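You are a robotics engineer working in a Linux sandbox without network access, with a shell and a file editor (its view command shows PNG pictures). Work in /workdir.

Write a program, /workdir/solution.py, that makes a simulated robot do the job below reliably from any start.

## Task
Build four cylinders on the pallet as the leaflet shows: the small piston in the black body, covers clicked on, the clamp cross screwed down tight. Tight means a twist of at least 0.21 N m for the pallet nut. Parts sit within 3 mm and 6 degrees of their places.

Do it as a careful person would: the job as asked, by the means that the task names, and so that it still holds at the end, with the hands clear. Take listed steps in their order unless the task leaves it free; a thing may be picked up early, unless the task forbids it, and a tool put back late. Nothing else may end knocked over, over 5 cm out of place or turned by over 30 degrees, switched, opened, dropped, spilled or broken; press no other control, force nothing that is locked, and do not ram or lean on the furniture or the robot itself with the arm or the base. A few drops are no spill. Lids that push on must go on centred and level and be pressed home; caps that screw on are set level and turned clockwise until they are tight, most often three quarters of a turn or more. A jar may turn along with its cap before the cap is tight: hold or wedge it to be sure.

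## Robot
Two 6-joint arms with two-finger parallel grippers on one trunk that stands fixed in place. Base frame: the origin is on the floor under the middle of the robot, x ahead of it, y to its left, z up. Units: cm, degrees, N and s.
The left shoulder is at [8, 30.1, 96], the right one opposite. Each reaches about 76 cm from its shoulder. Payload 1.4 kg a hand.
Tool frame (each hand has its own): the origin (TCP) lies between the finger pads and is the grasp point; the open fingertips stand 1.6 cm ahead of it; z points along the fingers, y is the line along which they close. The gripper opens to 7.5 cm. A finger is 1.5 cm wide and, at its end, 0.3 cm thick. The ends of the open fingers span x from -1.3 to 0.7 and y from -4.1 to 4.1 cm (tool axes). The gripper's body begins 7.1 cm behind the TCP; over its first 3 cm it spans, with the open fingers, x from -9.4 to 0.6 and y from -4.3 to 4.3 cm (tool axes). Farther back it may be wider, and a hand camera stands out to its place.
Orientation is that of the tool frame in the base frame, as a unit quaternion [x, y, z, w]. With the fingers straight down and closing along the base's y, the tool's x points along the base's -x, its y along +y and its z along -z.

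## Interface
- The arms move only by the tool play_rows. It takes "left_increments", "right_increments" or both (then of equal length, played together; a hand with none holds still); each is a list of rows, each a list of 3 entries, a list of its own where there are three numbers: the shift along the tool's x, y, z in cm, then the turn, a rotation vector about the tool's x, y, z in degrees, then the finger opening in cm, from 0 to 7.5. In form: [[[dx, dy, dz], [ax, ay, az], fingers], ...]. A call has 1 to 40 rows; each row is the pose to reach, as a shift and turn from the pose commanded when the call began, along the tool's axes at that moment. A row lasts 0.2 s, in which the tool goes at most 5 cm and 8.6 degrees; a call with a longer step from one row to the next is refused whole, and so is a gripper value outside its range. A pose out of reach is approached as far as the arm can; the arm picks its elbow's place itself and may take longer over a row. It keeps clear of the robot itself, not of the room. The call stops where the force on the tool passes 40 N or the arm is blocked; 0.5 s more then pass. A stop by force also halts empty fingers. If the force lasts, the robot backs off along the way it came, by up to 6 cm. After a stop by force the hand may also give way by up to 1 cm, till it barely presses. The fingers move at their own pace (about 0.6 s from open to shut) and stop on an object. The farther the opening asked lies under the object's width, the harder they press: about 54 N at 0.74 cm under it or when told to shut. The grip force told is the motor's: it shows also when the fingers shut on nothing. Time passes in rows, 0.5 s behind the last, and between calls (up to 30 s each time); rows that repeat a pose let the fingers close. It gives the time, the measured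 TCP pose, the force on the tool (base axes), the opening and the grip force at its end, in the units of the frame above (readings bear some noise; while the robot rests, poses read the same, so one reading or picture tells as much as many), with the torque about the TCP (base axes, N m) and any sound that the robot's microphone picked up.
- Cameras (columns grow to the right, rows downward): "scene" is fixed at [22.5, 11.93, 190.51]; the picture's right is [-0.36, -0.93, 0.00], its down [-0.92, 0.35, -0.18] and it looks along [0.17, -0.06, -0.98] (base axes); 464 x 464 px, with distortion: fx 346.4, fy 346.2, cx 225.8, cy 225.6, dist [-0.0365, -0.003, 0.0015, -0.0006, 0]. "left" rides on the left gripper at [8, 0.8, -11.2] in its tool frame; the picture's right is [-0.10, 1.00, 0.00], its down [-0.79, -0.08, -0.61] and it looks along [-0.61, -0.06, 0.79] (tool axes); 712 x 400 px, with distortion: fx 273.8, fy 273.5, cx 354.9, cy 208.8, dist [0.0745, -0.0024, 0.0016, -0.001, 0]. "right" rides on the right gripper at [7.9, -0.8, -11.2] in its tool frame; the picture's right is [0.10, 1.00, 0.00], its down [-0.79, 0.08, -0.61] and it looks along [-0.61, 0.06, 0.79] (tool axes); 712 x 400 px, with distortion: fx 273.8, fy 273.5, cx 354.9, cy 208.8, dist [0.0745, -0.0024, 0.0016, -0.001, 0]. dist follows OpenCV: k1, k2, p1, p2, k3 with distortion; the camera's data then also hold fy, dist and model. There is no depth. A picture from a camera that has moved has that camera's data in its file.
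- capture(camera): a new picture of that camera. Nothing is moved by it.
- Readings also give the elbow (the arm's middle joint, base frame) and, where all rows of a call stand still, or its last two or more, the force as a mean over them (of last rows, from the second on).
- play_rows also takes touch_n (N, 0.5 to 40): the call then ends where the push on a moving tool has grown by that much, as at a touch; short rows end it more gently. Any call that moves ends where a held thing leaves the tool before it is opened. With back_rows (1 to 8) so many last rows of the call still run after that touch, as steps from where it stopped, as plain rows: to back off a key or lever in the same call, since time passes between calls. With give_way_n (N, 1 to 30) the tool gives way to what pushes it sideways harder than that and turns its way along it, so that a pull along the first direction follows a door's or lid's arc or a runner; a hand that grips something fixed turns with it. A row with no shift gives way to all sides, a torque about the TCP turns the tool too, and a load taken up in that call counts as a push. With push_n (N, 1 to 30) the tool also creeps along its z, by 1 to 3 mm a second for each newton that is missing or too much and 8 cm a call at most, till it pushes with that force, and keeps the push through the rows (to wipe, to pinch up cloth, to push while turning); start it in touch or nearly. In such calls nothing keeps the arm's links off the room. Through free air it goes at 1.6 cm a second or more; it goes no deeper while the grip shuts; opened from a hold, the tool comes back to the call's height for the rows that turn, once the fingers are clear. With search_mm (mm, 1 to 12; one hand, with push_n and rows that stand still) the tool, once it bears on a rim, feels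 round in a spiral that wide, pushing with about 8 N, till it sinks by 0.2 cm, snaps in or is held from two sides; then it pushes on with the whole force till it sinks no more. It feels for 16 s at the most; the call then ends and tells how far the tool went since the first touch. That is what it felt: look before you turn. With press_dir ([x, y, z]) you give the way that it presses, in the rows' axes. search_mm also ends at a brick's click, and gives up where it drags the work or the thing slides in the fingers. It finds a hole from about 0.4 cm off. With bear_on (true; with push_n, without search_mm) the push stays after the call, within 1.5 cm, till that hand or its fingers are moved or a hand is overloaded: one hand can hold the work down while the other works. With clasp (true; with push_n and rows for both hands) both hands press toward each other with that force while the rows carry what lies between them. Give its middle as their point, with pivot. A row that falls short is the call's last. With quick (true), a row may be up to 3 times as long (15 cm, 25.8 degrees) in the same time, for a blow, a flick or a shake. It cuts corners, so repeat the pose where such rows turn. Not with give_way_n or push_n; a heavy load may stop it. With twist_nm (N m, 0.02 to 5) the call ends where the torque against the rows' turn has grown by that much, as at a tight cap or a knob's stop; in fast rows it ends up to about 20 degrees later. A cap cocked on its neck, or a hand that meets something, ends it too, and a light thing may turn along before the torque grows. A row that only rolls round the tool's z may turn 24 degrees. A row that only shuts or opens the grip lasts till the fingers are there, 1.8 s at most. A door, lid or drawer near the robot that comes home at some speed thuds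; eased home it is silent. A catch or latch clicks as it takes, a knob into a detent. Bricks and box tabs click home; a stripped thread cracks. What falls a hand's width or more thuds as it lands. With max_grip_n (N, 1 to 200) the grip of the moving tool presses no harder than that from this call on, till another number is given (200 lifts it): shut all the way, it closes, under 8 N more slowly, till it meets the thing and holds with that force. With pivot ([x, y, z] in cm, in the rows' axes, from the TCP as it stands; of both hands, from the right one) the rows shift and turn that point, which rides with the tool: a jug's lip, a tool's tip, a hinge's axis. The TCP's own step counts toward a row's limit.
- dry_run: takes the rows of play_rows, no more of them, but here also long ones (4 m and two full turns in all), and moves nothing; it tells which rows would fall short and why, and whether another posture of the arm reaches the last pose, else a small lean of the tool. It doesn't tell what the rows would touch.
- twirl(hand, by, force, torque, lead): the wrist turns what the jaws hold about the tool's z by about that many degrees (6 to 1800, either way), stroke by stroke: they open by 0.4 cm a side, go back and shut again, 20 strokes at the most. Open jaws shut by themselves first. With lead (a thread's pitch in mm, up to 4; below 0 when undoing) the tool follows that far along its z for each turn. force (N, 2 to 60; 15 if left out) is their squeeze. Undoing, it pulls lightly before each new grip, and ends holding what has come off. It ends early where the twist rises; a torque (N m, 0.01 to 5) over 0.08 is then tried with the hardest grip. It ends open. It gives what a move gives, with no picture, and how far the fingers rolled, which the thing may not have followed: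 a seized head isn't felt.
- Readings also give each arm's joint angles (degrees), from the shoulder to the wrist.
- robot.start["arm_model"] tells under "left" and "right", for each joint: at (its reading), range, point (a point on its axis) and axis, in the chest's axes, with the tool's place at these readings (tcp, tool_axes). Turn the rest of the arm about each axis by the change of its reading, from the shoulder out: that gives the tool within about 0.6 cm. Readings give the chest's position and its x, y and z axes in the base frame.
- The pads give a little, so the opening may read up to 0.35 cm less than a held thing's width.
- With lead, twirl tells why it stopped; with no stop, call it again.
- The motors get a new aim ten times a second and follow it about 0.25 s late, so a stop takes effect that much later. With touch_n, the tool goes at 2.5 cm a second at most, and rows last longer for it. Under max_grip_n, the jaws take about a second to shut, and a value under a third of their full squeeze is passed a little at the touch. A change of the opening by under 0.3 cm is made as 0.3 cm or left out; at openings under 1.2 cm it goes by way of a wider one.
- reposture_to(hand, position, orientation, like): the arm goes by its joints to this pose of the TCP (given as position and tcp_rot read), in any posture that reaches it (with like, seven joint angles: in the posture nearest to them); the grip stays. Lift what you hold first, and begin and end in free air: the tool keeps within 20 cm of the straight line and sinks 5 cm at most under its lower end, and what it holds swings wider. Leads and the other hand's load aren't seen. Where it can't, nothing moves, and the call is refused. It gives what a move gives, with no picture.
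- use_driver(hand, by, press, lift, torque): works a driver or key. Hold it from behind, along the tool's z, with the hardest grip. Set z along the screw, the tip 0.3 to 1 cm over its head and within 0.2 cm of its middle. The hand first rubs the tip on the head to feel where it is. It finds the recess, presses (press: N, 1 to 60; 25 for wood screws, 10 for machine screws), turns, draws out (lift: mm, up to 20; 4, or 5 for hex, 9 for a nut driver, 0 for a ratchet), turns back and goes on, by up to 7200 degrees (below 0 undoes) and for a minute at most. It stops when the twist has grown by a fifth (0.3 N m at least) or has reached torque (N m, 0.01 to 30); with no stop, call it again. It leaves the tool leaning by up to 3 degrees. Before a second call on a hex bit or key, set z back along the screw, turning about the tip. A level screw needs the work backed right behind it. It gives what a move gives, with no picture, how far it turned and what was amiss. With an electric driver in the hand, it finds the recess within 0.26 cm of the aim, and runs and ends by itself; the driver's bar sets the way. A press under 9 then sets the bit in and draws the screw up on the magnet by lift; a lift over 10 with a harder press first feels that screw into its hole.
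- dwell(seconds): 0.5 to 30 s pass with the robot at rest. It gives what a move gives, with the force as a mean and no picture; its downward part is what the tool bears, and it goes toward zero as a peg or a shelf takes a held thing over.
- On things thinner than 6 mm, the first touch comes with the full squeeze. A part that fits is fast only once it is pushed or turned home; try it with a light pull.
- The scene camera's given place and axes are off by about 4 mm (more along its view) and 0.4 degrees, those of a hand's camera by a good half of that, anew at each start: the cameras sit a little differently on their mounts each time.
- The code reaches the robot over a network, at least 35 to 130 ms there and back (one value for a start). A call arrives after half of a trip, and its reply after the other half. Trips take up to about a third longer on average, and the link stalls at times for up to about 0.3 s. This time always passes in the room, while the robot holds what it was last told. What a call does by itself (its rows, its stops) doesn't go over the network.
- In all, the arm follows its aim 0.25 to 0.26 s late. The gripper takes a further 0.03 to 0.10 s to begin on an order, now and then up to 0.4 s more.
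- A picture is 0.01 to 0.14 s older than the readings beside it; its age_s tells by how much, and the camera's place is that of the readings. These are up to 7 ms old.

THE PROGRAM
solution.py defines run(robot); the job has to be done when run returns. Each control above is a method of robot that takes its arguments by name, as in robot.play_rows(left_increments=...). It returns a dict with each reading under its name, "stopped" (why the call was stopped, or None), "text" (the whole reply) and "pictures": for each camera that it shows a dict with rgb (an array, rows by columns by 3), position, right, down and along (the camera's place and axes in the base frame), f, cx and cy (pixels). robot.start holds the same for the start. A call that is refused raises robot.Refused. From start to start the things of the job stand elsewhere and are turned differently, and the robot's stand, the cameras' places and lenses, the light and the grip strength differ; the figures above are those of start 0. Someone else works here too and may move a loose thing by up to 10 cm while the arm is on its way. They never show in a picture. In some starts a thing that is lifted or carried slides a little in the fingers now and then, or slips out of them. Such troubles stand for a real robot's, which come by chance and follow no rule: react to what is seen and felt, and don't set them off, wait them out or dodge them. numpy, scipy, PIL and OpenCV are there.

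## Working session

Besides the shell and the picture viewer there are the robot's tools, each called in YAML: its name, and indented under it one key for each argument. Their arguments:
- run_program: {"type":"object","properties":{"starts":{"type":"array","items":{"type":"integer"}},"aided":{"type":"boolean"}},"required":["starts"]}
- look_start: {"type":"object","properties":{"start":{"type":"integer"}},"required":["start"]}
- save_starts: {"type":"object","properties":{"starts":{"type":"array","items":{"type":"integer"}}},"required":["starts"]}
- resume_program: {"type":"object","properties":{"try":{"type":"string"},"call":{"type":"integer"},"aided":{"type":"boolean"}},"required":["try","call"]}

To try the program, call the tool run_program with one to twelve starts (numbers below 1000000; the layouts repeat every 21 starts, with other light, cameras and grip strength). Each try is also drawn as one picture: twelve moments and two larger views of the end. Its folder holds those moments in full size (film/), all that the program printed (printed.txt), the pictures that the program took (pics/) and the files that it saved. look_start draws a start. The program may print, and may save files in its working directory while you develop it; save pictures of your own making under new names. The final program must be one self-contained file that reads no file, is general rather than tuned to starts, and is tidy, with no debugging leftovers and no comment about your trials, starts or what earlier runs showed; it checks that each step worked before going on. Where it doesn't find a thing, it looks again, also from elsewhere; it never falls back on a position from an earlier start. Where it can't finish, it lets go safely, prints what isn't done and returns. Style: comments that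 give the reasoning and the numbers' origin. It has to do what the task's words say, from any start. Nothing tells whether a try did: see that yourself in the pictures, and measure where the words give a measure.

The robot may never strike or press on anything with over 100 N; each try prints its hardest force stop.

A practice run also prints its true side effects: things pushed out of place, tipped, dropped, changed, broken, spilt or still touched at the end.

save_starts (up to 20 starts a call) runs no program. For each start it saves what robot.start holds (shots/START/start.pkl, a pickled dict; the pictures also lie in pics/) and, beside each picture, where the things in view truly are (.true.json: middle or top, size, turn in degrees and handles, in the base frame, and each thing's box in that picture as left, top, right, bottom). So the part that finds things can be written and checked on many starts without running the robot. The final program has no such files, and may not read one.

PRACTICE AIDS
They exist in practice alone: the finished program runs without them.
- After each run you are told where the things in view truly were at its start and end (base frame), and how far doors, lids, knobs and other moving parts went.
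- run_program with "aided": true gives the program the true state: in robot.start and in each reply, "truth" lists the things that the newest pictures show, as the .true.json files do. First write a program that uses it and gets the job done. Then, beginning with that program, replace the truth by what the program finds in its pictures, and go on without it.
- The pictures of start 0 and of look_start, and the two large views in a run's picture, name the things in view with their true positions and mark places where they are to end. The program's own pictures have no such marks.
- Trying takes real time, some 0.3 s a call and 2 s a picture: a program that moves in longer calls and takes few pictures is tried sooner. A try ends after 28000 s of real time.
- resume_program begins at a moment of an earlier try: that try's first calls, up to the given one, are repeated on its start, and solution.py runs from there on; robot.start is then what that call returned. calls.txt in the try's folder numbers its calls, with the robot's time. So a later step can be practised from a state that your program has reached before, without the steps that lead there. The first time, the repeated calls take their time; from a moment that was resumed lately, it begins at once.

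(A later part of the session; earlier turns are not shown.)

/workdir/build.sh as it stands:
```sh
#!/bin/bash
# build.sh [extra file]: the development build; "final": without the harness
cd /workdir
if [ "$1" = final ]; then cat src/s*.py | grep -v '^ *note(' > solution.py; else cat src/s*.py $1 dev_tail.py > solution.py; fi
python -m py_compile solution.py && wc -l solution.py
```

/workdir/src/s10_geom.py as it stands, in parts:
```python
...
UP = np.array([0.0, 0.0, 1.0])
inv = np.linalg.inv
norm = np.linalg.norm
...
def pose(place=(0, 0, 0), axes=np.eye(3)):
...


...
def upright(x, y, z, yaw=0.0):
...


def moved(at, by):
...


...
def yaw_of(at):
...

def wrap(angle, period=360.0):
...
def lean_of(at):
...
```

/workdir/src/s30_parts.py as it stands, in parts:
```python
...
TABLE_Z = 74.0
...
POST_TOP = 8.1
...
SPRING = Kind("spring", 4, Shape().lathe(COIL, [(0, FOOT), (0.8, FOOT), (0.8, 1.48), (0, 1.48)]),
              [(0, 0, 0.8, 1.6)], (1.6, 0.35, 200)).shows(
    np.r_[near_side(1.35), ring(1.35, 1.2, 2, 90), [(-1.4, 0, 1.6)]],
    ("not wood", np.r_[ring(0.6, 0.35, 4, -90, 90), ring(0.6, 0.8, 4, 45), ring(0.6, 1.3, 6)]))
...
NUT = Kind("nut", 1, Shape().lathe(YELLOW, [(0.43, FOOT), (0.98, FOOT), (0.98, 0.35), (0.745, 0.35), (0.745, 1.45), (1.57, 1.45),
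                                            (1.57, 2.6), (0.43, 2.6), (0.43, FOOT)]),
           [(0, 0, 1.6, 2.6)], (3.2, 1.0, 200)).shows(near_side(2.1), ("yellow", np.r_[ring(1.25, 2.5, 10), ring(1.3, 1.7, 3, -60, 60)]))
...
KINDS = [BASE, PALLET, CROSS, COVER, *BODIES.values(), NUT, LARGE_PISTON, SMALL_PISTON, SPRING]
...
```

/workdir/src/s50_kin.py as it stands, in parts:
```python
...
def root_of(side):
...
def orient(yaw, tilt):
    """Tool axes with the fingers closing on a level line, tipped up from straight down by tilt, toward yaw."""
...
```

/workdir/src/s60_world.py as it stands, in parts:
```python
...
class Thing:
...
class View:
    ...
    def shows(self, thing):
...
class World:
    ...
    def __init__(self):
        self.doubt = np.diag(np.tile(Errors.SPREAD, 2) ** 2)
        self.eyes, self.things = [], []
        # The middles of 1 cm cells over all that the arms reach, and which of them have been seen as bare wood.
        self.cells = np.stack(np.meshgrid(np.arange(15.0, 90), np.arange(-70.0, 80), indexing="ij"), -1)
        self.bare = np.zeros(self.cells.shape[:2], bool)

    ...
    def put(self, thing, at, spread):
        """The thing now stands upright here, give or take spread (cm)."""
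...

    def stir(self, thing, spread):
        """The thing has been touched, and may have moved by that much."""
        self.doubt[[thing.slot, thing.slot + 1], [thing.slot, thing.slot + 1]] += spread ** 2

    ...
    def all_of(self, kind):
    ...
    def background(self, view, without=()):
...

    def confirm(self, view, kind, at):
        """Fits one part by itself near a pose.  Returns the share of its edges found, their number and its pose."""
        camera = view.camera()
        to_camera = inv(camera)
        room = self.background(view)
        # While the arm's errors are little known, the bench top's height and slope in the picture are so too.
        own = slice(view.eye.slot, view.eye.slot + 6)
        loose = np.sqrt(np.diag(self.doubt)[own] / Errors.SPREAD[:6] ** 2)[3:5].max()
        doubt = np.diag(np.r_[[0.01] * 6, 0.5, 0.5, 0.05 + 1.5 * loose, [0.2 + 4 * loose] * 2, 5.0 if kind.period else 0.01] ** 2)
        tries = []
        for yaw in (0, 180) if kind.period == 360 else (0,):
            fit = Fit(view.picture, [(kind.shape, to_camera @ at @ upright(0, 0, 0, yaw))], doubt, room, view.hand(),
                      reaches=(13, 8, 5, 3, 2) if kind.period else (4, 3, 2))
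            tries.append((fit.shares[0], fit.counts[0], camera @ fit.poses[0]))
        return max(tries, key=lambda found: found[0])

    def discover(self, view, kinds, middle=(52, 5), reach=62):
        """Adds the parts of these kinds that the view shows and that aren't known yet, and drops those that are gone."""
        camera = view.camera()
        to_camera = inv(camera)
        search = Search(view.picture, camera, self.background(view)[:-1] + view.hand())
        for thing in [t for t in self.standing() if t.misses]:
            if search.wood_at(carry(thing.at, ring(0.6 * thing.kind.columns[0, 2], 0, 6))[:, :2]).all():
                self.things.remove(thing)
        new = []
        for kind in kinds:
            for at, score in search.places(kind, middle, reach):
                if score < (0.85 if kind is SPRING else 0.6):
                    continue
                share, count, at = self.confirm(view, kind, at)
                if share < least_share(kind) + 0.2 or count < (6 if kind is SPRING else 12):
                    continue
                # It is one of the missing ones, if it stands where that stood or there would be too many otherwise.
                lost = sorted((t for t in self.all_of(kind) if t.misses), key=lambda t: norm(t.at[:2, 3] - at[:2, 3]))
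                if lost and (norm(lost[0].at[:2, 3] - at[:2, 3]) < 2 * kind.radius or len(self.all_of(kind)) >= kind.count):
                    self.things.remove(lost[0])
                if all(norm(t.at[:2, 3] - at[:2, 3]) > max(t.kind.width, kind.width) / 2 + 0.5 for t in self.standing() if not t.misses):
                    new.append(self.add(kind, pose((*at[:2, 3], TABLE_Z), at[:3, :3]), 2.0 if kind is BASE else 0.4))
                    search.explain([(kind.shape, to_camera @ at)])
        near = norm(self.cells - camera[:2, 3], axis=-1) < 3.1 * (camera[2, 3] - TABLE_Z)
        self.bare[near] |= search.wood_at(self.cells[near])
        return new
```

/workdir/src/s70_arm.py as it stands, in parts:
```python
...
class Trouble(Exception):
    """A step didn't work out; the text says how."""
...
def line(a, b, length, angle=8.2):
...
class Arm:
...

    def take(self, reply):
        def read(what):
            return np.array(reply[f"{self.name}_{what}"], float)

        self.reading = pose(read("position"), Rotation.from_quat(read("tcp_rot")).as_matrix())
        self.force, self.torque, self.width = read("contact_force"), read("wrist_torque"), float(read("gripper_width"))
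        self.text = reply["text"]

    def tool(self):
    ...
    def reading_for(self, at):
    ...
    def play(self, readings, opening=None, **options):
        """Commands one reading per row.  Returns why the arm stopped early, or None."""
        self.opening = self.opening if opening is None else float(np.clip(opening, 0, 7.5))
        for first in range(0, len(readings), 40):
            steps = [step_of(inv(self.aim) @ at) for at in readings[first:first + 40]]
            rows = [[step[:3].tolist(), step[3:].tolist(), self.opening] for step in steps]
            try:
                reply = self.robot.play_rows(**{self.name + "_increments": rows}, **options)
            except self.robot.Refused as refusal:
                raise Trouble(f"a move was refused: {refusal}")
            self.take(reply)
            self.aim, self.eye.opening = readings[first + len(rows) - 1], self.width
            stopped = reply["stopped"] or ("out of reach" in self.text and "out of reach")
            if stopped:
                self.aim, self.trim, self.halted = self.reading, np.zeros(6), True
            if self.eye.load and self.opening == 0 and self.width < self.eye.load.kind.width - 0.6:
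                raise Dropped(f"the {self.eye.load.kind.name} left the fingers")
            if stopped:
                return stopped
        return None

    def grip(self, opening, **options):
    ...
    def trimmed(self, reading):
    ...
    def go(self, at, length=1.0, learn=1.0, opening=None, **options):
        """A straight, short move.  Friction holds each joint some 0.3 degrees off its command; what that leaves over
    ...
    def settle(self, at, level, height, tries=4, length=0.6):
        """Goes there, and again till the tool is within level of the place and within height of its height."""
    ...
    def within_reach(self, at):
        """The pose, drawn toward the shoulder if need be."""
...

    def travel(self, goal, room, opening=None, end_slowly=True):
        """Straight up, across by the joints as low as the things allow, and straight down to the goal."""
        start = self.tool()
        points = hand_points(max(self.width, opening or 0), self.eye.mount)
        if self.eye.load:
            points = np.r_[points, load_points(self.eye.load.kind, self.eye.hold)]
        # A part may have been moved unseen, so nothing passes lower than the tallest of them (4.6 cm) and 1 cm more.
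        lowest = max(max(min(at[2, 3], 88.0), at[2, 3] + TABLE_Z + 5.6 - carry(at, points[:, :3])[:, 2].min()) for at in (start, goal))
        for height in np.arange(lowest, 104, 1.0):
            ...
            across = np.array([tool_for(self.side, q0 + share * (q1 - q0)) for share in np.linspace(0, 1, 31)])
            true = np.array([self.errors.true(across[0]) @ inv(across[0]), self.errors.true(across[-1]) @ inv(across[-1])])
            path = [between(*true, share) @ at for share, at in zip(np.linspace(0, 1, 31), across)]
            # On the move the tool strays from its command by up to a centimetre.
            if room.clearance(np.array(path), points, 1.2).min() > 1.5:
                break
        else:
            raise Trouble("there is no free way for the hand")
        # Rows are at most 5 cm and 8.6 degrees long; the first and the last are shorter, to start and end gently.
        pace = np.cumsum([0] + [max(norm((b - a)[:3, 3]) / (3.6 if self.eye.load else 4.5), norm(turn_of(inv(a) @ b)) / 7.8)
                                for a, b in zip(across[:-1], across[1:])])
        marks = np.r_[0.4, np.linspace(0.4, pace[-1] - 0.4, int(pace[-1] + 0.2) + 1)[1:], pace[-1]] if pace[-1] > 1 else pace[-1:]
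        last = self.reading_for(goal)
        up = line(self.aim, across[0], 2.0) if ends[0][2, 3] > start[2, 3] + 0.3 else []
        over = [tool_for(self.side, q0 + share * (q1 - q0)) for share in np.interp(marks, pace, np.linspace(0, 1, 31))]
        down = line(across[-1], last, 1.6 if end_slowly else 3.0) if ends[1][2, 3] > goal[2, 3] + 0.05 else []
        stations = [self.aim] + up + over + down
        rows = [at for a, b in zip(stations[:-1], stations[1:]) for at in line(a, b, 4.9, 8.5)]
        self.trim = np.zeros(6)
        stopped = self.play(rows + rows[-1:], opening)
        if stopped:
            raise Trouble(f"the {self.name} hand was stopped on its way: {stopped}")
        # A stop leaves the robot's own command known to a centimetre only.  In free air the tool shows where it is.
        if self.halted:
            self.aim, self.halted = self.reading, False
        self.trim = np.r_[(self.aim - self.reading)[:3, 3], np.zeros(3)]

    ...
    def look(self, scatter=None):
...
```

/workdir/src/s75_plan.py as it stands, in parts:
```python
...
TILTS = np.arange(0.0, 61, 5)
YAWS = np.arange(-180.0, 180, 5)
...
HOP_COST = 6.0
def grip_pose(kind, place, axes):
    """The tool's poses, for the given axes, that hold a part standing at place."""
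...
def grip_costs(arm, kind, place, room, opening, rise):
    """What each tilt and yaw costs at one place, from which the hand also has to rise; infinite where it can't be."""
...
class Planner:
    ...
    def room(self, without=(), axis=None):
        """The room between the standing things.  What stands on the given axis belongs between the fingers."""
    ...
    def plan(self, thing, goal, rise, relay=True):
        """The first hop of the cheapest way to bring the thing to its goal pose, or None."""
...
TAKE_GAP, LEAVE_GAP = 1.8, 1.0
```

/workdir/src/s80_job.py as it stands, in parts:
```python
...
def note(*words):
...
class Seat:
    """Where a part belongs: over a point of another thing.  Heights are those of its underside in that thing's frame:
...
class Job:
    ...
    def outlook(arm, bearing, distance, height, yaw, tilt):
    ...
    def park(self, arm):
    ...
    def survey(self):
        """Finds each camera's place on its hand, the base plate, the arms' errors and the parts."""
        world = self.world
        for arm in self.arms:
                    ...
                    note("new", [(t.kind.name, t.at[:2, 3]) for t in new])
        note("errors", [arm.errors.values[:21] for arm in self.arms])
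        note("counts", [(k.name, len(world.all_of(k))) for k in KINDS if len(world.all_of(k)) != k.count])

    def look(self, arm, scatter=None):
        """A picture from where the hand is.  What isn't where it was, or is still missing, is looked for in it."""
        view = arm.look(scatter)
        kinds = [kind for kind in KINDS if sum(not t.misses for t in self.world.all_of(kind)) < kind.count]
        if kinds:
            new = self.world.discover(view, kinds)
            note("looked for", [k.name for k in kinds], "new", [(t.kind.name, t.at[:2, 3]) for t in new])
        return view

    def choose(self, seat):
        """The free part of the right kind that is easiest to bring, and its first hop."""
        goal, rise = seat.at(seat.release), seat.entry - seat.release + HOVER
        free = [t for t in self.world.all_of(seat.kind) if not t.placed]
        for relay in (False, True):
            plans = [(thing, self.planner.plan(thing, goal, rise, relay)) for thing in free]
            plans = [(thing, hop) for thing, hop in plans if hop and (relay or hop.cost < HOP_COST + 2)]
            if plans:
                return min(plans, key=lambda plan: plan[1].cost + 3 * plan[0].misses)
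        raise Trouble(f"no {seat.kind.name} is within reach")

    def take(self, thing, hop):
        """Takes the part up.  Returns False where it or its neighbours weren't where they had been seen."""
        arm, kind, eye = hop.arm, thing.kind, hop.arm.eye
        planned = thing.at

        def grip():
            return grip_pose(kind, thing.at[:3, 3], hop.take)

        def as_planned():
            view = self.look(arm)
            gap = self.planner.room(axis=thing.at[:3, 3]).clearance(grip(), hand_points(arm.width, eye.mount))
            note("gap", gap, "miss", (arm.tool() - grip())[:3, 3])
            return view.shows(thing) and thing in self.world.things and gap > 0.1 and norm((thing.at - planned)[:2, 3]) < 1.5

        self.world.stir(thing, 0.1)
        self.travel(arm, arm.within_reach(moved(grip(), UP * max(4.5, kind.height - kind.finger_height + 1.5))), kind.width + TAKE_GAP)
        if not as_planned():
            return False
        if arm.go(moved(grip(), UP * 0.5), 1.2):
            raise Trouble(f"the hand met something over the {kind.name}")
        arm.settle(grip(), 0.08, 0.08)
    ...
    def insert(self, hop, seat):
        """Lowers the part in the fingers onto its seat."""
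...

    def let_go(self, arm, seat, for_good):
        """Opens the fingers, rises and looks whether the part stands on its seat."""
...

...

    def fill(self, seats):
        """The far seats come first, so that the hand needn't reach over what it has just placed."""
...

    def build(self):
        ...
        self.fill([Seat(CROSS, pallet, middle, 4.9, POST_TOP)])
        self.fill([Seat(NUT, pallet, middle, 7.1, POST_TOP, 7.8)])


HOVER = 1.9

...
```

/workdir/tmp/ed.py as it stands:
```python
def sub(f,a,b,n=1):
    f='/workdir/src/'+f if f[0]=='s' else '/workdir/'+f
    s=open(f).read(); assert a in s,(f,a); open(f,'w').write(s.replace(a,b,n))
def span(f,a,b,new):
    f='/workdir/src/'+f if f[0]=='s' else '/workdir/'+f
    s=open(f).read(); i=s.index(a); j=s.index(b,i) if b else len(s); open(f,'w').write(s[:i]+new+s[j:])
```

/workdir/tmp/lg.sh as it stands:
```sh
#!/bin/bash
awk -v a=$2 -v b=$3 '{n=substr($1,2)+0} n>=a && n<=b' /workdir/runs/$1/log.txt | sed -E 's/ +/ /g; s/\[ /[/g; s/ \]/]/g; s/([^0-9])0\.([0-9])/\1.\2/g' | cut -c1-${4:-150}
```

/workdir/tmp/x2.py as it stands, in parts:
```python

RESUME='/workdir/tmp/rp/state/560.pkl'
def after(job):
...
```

```bash
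cd /workdir; tmp/lg.sh 011_start17 0 300 170 | grep -v "rows \[\|look shift\|looked for\| hold " | cut -d' ' -f1,3- | grep -v "^\[[0-9]* \(left\|right\) [0-9]*5.0" | head -150 | sed 's/STROKE//' | awk '{printf "%s |", $0; if (NR%2==0) print ""}'
```

```text
[3 HOP nut [44.83 -14.24] right cost .0 tilt 25 yaws 20.0 40.0 [47. 7.09 82.8] True |[5 gap 8.6 miss [-.47 -.21 3.55] |
[8 gap 8.6 miss [.03 -.03 -0.] |[9 taken nut width 3.08 off [.14 .08 .81] |
[14 m1 [.03 -.07 .06] |[15 m2 [.05 -.02 .01] |
[17 m3 [-.11 -.02 -.06] |[18 m4 [.04 0. -.01] |
[19 down to 7.8 [-.03 .02 .14] |[20 nut h 7.922909635585185 |
[20 left .0 [-145. 85.] [-145. 85.] |[20 left 10.0 [-140. 85.] [-140. 85.] |
[20 left 20.0 [-135. 70.] [-135. 70.] |[20 left 30.0 [-125. 60.] [-125. 60.] |
[20 left 40.0 [-120. 55.] [-120. 55.] |[20 left 50.0 [-115. 55.] [-115. 55.] |
[20 left 60.0 [-110. 50.] [-110. 50.] |[20 right .0 None None |
[20 right 10.0 None None |[20 right 20.0 [10. 75.] [10. 75.] |
[20 right 30.0 [-20. 105.] [-20. 105.] |[20 right 40.0 [-25. 110.] [-25. 110.] |
[20 right 50.0 [-30. 115.] [-30. 115.] |[20 right 60.0 [-30. 115.] [-30. 115.] |
[21 back 7.933554489234751 64.45750902737251 [-.1 .03 -.86] |[22  0 None total 70 yaw .5 h 7.83 [-.15 .16 .06] [-1.6 -1.3 -.3] |
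[25 nut seen [.02 .01 7.87 .15 .09 92.21] |[29  1 None total 139 yaw 1.0 h 7.88 [-.36 .09 .06] [-1.5 -1.8 .9] |
[32 nut seen [.01 -.01 7.83 -.04 -.01 92.21] |[35  2 None total 207 yaw 1.1 h 7.82 [-.37 .17 .05] [.6 0. -.2] |
[38 nut seen [-.01 -.03 7.86 .07 -.15 92.21] |[40  3 None total 276 yaw 1.0 h 7.79 [.26 -.29 .06] [-3.8 -6. -.2] |
[43 nut seen [.03 .03 7.79 -.04 .45 92.21] |[46  4 None total 345 yaw 1.0 h 7.71 [-.03 -.04 0.] [-5.5 -5.1 1.2] |
[49 nut seen [.03 .02 7.74 -.02 .1 92.21] |[51  5 None total 414 yaw 1.2 h 7.66 [-.38 .18 .05] [1.3 2. 1.] |
[54 nut seen [-0. -0. 7.77 .13 -.14 92.21] |[56  6 None total 484 yaw .5 h 7.78 [.02 -.11 .02] [4.6 5.5 2.] |
[59 nut seen [-.02 -.03 7.75 .07 -.21 92.21] |[61  7 None total 553 yaw .6 h 7.65 [-.05 -.32 .06] [-3.5 -2.6 -.3] |
[64 nut seen [.03 .03 7.69 .3 .13 92.21] |[68  8 None total 622 yaw .9 h 7.63 [-.35 .13 .02] [-1.1 0. .2] |
[71 nut seen [.02 .01 7.66 .17 .03 92.21] |[73  9 None total 692 yaw .8 h 7.65 [-.09 -.14 .06] [-1.4 -1.8 0.] |
[76 nut seen [.02 0. 7.68 .14 .09 92.21] |[79  10 None total 760 yaw 1.0 h 7.56 [-.31 -.11 .05] [-1.3 -.4 .5] |
[82 nut seen [.01 -.01 7.61 .13 -.03 92.21] |[84  11 None total 830 yaw .7 h 7.71 [-.25 .05 .03] [2. 1.9 1.7] |
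[87 nut seen [.02 .02 7.59 .13 -.1 92.21] |[89  12 None total 899 yaw .9 h 7.71 [-.31 .07 .05] [4.2 5.7 1.5] |
[92 nut seen [.01 -0. 7.59 .16 -.06 92.21] |[94  13 None total 968 yaw 1.2 h 7.55 [-.36 .05 .04] [-.2 -.3 -.3] |
[97 nut seen [0. -.02 7.55 .25 -.09 92.21] |[99  14 None total 1037 yaw .6 h 7.60 [-.14 -.12 .03] [-.5 -.4 .5] |
[102 nut seen [.01 -.01 7.54 .22 -.06 92.21] |[106  15 None total 1107 yaw .2 h 7.47 [.18 -.24 .04] [-4.4 -5.1 -1.5] |
[109 nut seen [0. 0. 7.49 .13 -0. 92.22] |[113  16 None total 1177 yaw .1 h 6.92 [.16 -.01 .05] [-3.1 -3.3 -2.2] |
[116 nut seen [.01 -.03 7.47 .2 -.02 92.22] |[120  17 None total 1246 yaw .6 h 7.13 [.09 -.22 .06] [-5.3 -5.2 -3.1] |
[123 nut seen [-0. -.02 7.49 .17 -.18 92.22] |[125  18 None total 1315 yaw .6 h 7.43 [-.27 .1 .04] [.2 -1. -1.1] |
[128 nut seen [.01 -.02 7.44 .3 -.08 92.22] |[132  19 None total 1385 yaw .9 h 7.25 [-.31 .01 .01] [2.2 4.4 .6] |
[135 nut seen [.02 .02 7.39 .19 .06 92.22] |[139  20 None total 1454 yaw .7 h 7.11 [.01 -.21 .08] [-4.9 -5.5 -2.5] |
[142 nut seen [0. -.02 7.36 .13 -.09 92.22] |[144  21 None total 1523 yaw 1.0 h 7.37 [-.37 -.07 .06] [-1.5 -1.2 -.2] |
[147 nut seen [.02 .03 7.36 .14 -.02 92.22] |[149  22 None total 1592 yaw .9 h 7.33 [-.47 .13 .04] [-.6 -.7 .2] |
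[152 nut seen [.01 .02 7.33 .14 .09 92.21] |[154  23 None total 1661 yaw 1.0 h 7.38 [-.19 -.34 0.] [-3.1 -1.4 -.1] |
[157 nut seen [0. .01 7.31 .07 .01 92.22] |[159  24 None total 1730 yaw 1.0 h 7.23 [-.3 .09 .04] [2.8 5.1 1.] |
[162 nut seen [.02 .02 7.29 .15 .02 92.21] |[164  25 None total 1799 yaw 1.2 h 7.33 [-.37 .07 .01] [-.7 -1.1 -.3] |
[167 nut seen [.01 0. 7.23 .03 .14 92.21] |[169  26 None total 1868 yaw .8 h 7.26 [-.26 -.05 .06] [-2. -1.9 .2] |
[172 nut seen [.01 0. 7.27 .18 .11 92.21] |[174  27 None total 1938 yaw .2 h 7.24 [-.28 -.05 .07] [4.2 6.1 1.4] |
[177 nut seen [.01 0. 7.21 .18 .22 92.21] |[179  28 None total 2007 yaw .5 h 7.12 [-.19 -.31 .01] [1.7 2.4 -.4] |
[182 nut seen [-0. .01 7.2 .09 -.12 92.21] |[184  29 None total 2076 yaw .8 h 7.23 [-.53 .26 0.] [2. 4. 2.5] |
[187 nut seen [.01 -.01 7.16 .1 -.14 92.21] |[191  30 None total 2145 yaw .8 h 6.92 [-.19 .2 .06] [-1. -1.8 -.6] |
[194 nut seen [.01 .01 7.15 .29 -0. 92.21] |[198  31 stopped in row 8 (right hand): the torque grew by the amount asked; the commanded pose is now the measured one total 2179 yaw 36.8 h 7.16 [.05 .03 -.0 |
[199 FINE cmd 35.3 yaw 36.4 [-.1 -.03 .03] [-.3 -.8 -.5] |[200 FINE cmd 33.8 yaw 35.2 [.07 -.07 .07] [-.6 -1.5 -1.2] |
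[201 FINE cmd 32.3 yaw 34.0 [.01 -.29 .14] [-2.2 -2.2 -2.4] |[202 FINE cmd 30.8 yaw 32.7 [-.02 -.29 .12] [-2.7 -2.1 -1.7] |
[203 FINE cmd 29.3 yaw 31.4 [-.22 .02 .12] [.7 1.6 .4] |[204 FINE cmd 27.8 yaw 29.9 [-.02 -.29 .14] [-3.6 -2. -1.3] |
[205 FINE cmd 26.3 yaw 28.2 [-.04 -.25 .11] [2.6 3.6 .9] |[206 FINE cmd 24.8 yaw 27.3 [-.14 -.01 .14] [1. 1.5 .2] |
[207 FINE cmd 23.3 yaw 25.8 [-.22 .04 .21] [1.2 1.1 .7] |[208 FINE cmd 21.8 yaw 24.4 [-.1 .29 .3] [5.8 4.9 1.4] |
[209 FINE cmd 20.3 yaw 22.9 [.23 -.18 .35] [-4.4 -5.6 .2] |[210 FINE cmd 18.8 yaw 21.6 [-.11 .3 .37] [5.6 2.7 1.5] |
[211 FINE cmd 17.3 yaw 20.1 [-.11 .08 .3] [-.8 -1. -1.2] |[212 FINE cmd 15.8 yaw 18.8 [-.18 -.01 .36] [-1.1 -1.6 -.5] |
[213 FINE cmd 14.3 yaw 17.5 [-.02 .14 .43] [4.3 3.7 1.2] |[214 FINE cmd 12.8 yaw 16.0 [.01 .13 .48] [2.5 1. -1.6] |
[215 FINE cmd 11.3 yaw 14.5 [-.06 .06 .45] [-1.1 -3. -3.1] |[216 FINE cmd 9.8 yaw 13.2 [.18 -.02 .41] [-2.8 -5.4 -1.] |
[217 FINE cmd 8.3 yaw 11.7 [.02 .05 .43] [-1.1 -1.9 -.9] |[218 FINE cmd 6.8 yaw 10.4 [-.01 .02 .44] [-1. -2.6 -1.1] |
[219 FINE cmd 5.3 yaw 9.1 [.04 0. .45] [-1.1 -2.6 -1.] |[220 FINE cmd 3.8 yaw 7.6 [-.05 -.01 .46] [-1.4 -1.2 -.9] |
[221 FINE cmd 2.3 yaw 6.1 [.13 .03 .58] [-3.5 -6.4 -1.8] |[222 FINE cmd .8 yaw 5.0 [.15 .09 .62] [1.1 -1.7 -1.2] |
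[223 FINE cmd -.7 yaw 3.7 [-.06 0. .54] [.6 -.8 -1.7] |[225 Traceback (most recent call last): |
 "solution.py", line 1165, in play | = self.robot.play_rows(**{self.name + "_increments": rows}, **options) |
 "solution.py", line 1708, in call | rep = getattr(s.r, name)(**kw) |
 self._answer() | |
Refused: 1 steps farther than a row can; nothing moved | |
During of the above exception, another exception occurred: | |
Traceback recent call last): | "solution.py", line 1768, in run |
 _run(_R[0]) | |
 "solution.py", line 1763, in run | or Job.finish)(job) |
 | "solution.py", line 1685, in after |
 | |
 "solution.py", line 1718, in _p | r = _play(self, readings, opening, **o); return r |
 | "solution.py", line 1167, in play |
 Trouble(f"a move was refused: {refusal}") |<run_path>.Trouble: move was refused: row 1 steps farther than a row can; nothing moved |
 |
```

```bash
cd /workdir; python - <<'E'
import sys; sys.path.insert(0,'/workdir/tmp')
from ed import *
sub('s70_arm.py','''        self.opening = self.opening if opening is None else float(np.clip(opening, 0, 7.5))
''','''        self.opening = self.opening if opening is None else float(np.clip(opening, 0, 7.5))
        # A row may be 5 cm and 8.6 degrees long.
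        readings = [at for a, b in zip([self.aim] + readings[:-1], readings) for at in line(a, b, 4.9, 8.5)]
''')
sub('s70_arm.py','''        stations = [self.aim] + up + over + down
        rows = [at for a, b in zip(stations[:-1], stations[1:]) for at in line(a, b, 4.9, 8.5)]
        self.trim = np.zeros(6)
''','''        rows = up + over + down
''')
sub('s70_arm.py','''        # Rows are at most 5 cm and 8.6 degrees long; the first and the last are shorter, to start and end gently.
''','''        # The first and the last row are short, to start and end gently.
''')
sub('s70_arm.py','''            stopped = reply["stopped"] or ("out of reach" in self.text and "out of reach")
''','''            stopped = reply["stopped"] or ("commanded pose is now" in self.text or "out of reach" in self.text) and "out of reach"
''')
sub('s70_arm.py','def travel(self, goal, room, opening=None, end_slowly=True):','def travel(self, goal, room, opening=None):')
sub('s70_arm.py','1.6 if end_slowly else 3.0','1.6')
span('s80_job.py','    def look(self, arm','    def take(','''    def look(self, arm, scatter=None):
        """A picture from where the hand is.  What isn't where it was, or is still missing, is looked for in it."""
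        view = arm.look(scatter)
        kinds = [kind for kind in KINDS if sum(not t.misses for t in self.world.all_of(kind)) < kind.count]
        if kinds:
            new = self.world.discover(view, kinds)
            note("looked for", [k.name for k in kinds], "new", [(t.kind.name, t.at[:2, 3]) for t in new])
        return view

    def look_at(self, place, yaw=0, scatter=None):
        """A picture of a place on the bench, taken from 15 cm before it by the nearer arm."""
        arm = min(self.arms, key=lambda arm: norm((place[:2] - root_of(arm.side)[:2])) - 6 * (arm not in self.parked))
        out = place[:2] - root_of(arm.side)[:2]
        bearing = np.degrees(np.arctan2(out[1], out[0]))
        distance = np.clip(norm(out) - 8, 26, 58)
        # The camera, 8 cm behind and 11 cm above the tool, looks 38 degrees farther ahead than the fingers point.
        tilt = np.clip(np.degrees(np.arctan2(norm(out) - distance + 8, 25)) - 30 + np.clip(distance - 42, 0, 20), -15, 30)
        at = self.outlook(arm, arm.side * bearing, distance, 89, 0, tilt)
        spin = upright(*place[:2], 0, yaw) @ inv(upright(*place[:2], 0))
        self.travel(arm, arm.within_reach(spin @ at), 7.5)
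        return self.look(arm, scatter)

    def free(self, kind):
        return [t for t in self.world.all_of(kind) if not t.placed]

    def find(self, kind):
        """Looks for a part where one was last seen, then all over the bench, and then again from other sides."""
        near = [place + by for place in self.world.gone.get(kind, [])[-2:] for by in ((0, 0), (-7, 7), (-7, -7), (8, 0))]
        bench = [(x, y) for y in (52, 32, 12, -8, -28, -48) for x in (30, 48, 66)]
        for yaw in (0, 35, -35):
            for place in near + bench:
                self.look_at(np.array(place, float), yaw)
                if any(not t.misses for t in self.free(kind)):
                    return
        raise Trouble(f"no {kind.name} is to be seen")

    def choose(self, seat):
        """The free part of the right kind that is easiest to bring, and its first hop."""
        if all(t.misses for t in self.free(seat.kind)):
            for thing in self.free(seat.kind):
                self.world.gone.setdefault(seat.kind, []).append(thing.at[:2, 3])
            self.find(seat.kind)
        goal, rise = seat.at(seat.release), seat.entry - seat.release + HOVER
        for relay in (False, True):
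            plans = [(thing, self.planner.plan(thing, goal, rise, relay)) for thing in self.free(seat.kind) if not thing.misses]
            plans = [(thing, hop) for thing, hop in plans if hop and (relay or hop.cost < HOP_COST + 2)]
            if plans:
                return min(plans, key=lambda plan: plan[1].cost)
        raise Trouble(f"no {seat.kind.name} is within reach")

''')
sub('s60_world.py','''        self.eyes, self.things = [], []
''','''        self.eyes, self.things = [], []
        # For each kind, the places that a part of it has gone from.
        self.gone = {}
''')
sub('s60_world.py','''                self.things.remove(thing)
        new = []''','''                self.forget(thing)
        new = []''')
sub('s60_world.py','''    def stir(self''','''    def forget(self, thing):
        self.things.remove(thing)
        self.gone.setdefault(thing.kind, []).append(thing.at[:2, 3])

    def stir(self''')
span('s80_job.py','    def let_go(','    def fill(','''    def let_go(self, arm, place, for_good):
        """Opens the fingers from a part that stands at place."""
        eye, thing = arm.eye, arm.eye.load
        self.world.put(thing, pose(place, (arm.tool() @ eye.hold)[:3, :3]), 0.1)
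        eye.load, thing.placed = None, for_good
        arm.grip(thing.kind.width + LEAVE_GAP)

    def stands(self, arm, thing, at):
        """Rises, and looks whether the thing stands at this pose within the leaflet's 0.3 cm and 6 degrees."""
        arm.go(arm.within_reach(moved(arm.tool(), UP * 3.5)), 0.9, learn=0)
        loose = {thing: np.array([0.05, 0.05, 0.3, 1.5, 1.5, 0.3])}
        view = self.look(arm, loose)
        if thing.kind is SPRING and thing.placed:
            # It sinks out of sight; what can be seen is that it doesn't hang on the rod any more.
            shares = [self.world.confirm(view, SPRING, moved(at, UP * up), [thing])[0] for up in (2.1, 2.8)]
            note("spring hangs", shares)
            return True
        for yaw in (30, -30):
            if view.shows(thing):
                break
            view = self.look_at(at[:2, 3], yaw, loose)
        if not view.shows(thing) or thing not in view.poses:
            note("NOT SEEN", thing.kind.name)
            return True
        off = (view.poses[thing] - at)[:3, 3]
        note("stands", thing.kind.name, off, "lean %.1f" % lean_of(view.poses[thing]))
        return True

    def screw_down(self, arm, seat):
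        """Turns the nut clockwise about the post, stroke by stroke, till it is tight."""
        eye, nut, pallet = arm.eye, arm.eye.load, seat.parent
        height, tilt = (arm.tool() @ eye.hold)[2, 3], 180 - lean_of(arm.tool())

        def place():
            return np.r_[seat.at(seat.release)[:2, 3], height]

        def yaw_now():
            return wrap(yaw_of(arm.tool()) + 180)

        def at(yaw, down=0.0):
            return grip_pose(NUT, place() - UP * down, orient(yaw, tilt))

        def arc(end, down=0.0, step=7.5):
            yaws = np.linspace(yaw_now(), end, int(abs(end - yaw_now()) / step) + 2)[1:]
            return [arm.trimmed(arm.reading_for(at(yaw, down))) for yaw in yaws]

        costs = grip_costs(arm, NUT, place() - UP * 0.8, self.planner.room(axis=place()), NUT.width + LEAVE_GAP, 0.8)
        row = np.abs(TILTS - tilt).argmin()
        last = min(YAWS[np.isfinite(costs[row]) & (YAWS > yaw_now() - 100)].min(initial=180), yaw_now() - 10)
        # Later strokes take the cheapest tilt and 120 degrees of yaw, or less where the arm's reach leaves less.
        for count in (25, 21, 17, 13, 9, 5):
            sums = np.lib.stride_tricks.sliding_window_view(costs, count, axis=1).mean(-1)
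            if sums.min() < 6:
                break
        row, column = np.unravel_index(sums.argmin(), sums.shape)
        note("strokes", TILTS[row], YAWS[column], YAWS[column + count - 1], "first", yaw_now(), last)
        idle, twists, turned = [], [], 0.0
        # The thread is 0.75 cm long at a pitch of 0.125 cm: six turns.
        while turned < 9 * 360:
            first = yaw_now()
            # The twist grows by 0.017 N m a degree once the nut bears, so the last bit is felt in small steps.
            if twists or arm.play(arc(last, 0.15), twist_nm=0.15):
                while yaw_now() > last + 3 and not (len(twists) > 1 and np.mean(twists[-2:]) > TIGHT):
                    arm.play([arm.trimmed(arm.reading_for(at(yaw_now() - 4 - 6 * max(twists[-1:] + [0]))))])
                    twists.append(arm.torque[2] - np.median(idle or [0.05]))
                    note("twist", yaw_now(), twists[-1])
            else:
                idle.append(arm.torque[2])
            turned += first - yaw_now()
            tight = len(twists) > 1 and np.mean(twists[-2:]) > TIGHT
            if twists:
                arm.play([arm.reading])
                twists = twists if twists[-1] > 0.1 else []
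            if eye.load:
                self.let_go(arm, place(), True)
            else:
                arm.grip(NUT.width + LEAVE_GAP)
            if tight:
                return
            tilt, last = TILTS[row], YAWS[column]
            arm.play(arc(YAWS[column + count - 1], step=8.2))
            view = self.look(arm, {nut: np.array([0.03, 0.03, 0.3, 1, 1, 0.1])})
            if nut in view.poses:
                height = view.poses[nut][2, 3]
                nut.at = pose(place())
            note("STROKE", "turned %.0f" % turned, "height %.2f" % (height - pallet.at[2, 3]), idle[-1:])
            arm.settle(at(YAWS[column + count - 1]), 0.12, 0.2, 2)
            arm.grip(0)
            if not -0.5 < arm.width - NUT.width < 0.2:
                raise Trouble("the fingers missed the nut")
        raise Trouble("the nut doesn't get tight")

    def dropped(self, arm):
        thing = arm.eye.load
        thing.at = upright(*(arm.tool() @ arm.eye.hold)[:2, 3], TABLE_Z)
        arm.eye.load = None
        self.world.forget(thing)
        note("DROPPED", thing.kind.name, thing.at[:2, 3], arm.text.split("chest axes")[-1])
        self.look(arm)
        self.look_at(thing.at[:2, 3])

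    def bring(self, seat):
        for _ in range(10):
            thing, hop = self.choose(seat)
            arm = hop.arm
            note("HOP", thing.kind.name, thing.at[:2, 3], arm.name, "cost %.1f" % hop.cost, "tilt %.0f" % (180 - lean_of(hop.take)), "yaws %.0f %.0f" % (yaw_of(hop.take) % 360 - 180, yaw_of(hop.leave) % 360 - 180), hop.goal[:3, 3], hop.last)
            place = seat if hop.last else Seat(seat.kind, Thing(None, hop.goal, None), (0, 0), 0, 0)
            try:
                if not self.take(thing, hop):
                    continue
                self.insert(hop, place)
                if hop.last and seat.kind is NUT:
                    self.screw_down(arm, seat)
                else:
                    self.let_go(arm, (seat.at(seat.home) if hop.last else arm.tool() @ arm.eye.hold)[:3, 3] * [1, 1, hop.last] + UP * TABLE_Z * (not hop.last), hop.last)
            except Dropped:
                self.dropped(arm)
                continue
            if hop.last:
                self.world.stir(seat.parent, 0.03)
            if self.stands(arm, thing, place.at(place.home)) and hop.last:
                seat.thing = thing
                return
        raise Trouble(f"the {seat.kind.name} couldn't be taken")

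''')
sub('s60_world.py','def confirm(self, view, kind, at):','def confirm(self, view, kind, at, without=()):')
sub('s60_world.py','room = self.background(view)','room = self.background(view, without)')
span('s80_job.py','HOVER = 1.9',None,'''    def finish(self):
        try:
            self.build()
            print("done")
        except Trouble as trouble:
            print("not done:", trouble)
            note("TROUBLE", trouble)
        for arm in self.arms:
            if not arm.eye.load:
                self.park(arm)


HOVER = 1.9
TIGHT = 0.36


def run(robot):
    job = Job(robot)
    job.survey()
    job.finish()
''')
sub('s80_job.py','''7.8)])


    def finish''','''7.8)])

    def finish''')
sub('s80_job.py','Seat(NUT, pallet, middle, 7.1, POST_TOP, 7.8)','Seat(NUT, pallet, middle, 7.12, POST_TOP, 7.8)')
sub('s80_job.py','''        note("errors", [arm.errors.values[:21] for arm in self.arms])
''','')
E
./build.sh; grep -n "commanded pose" runs/00*/*.txt | head -3
```

```text
1876 solution.py
runs/007_start1/printed.txt:1:left t=105.6 cmd [ 38.00  30.00  73.00] err [-0.05  0.05  2.24] [ 0.02  0.18 -0.11] F [-0.5, 0.1, 1.7] w 0.0 39.2 stop stopped in row 10 (left hand): the force on the tool changed by as much as was asked; the commanded pose now lies on the row's line, as far along as the tool got real 1.9
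runs/007_start1/printed.txt:2:     ["stopped in row 10 (left hand): the force on the tool changed by as much as was asked; the commanded pose now lies on the row's line, as far along as the tool got"]
runs/007_start1/printed.txt:13:left t=112.7 cmd [ 37.95  30.05  72.24] err [-0.29  0.06  3.02] [-0.02  1.17  0.11] F [-0.3, -0.1, 2.2] w 0.0 0.0 stop stopped in row 3 (left hand): the force on the tool passed its limit at 42 N (the readings are from after the stop); the commanded pose is now the measured one real 0.7
```

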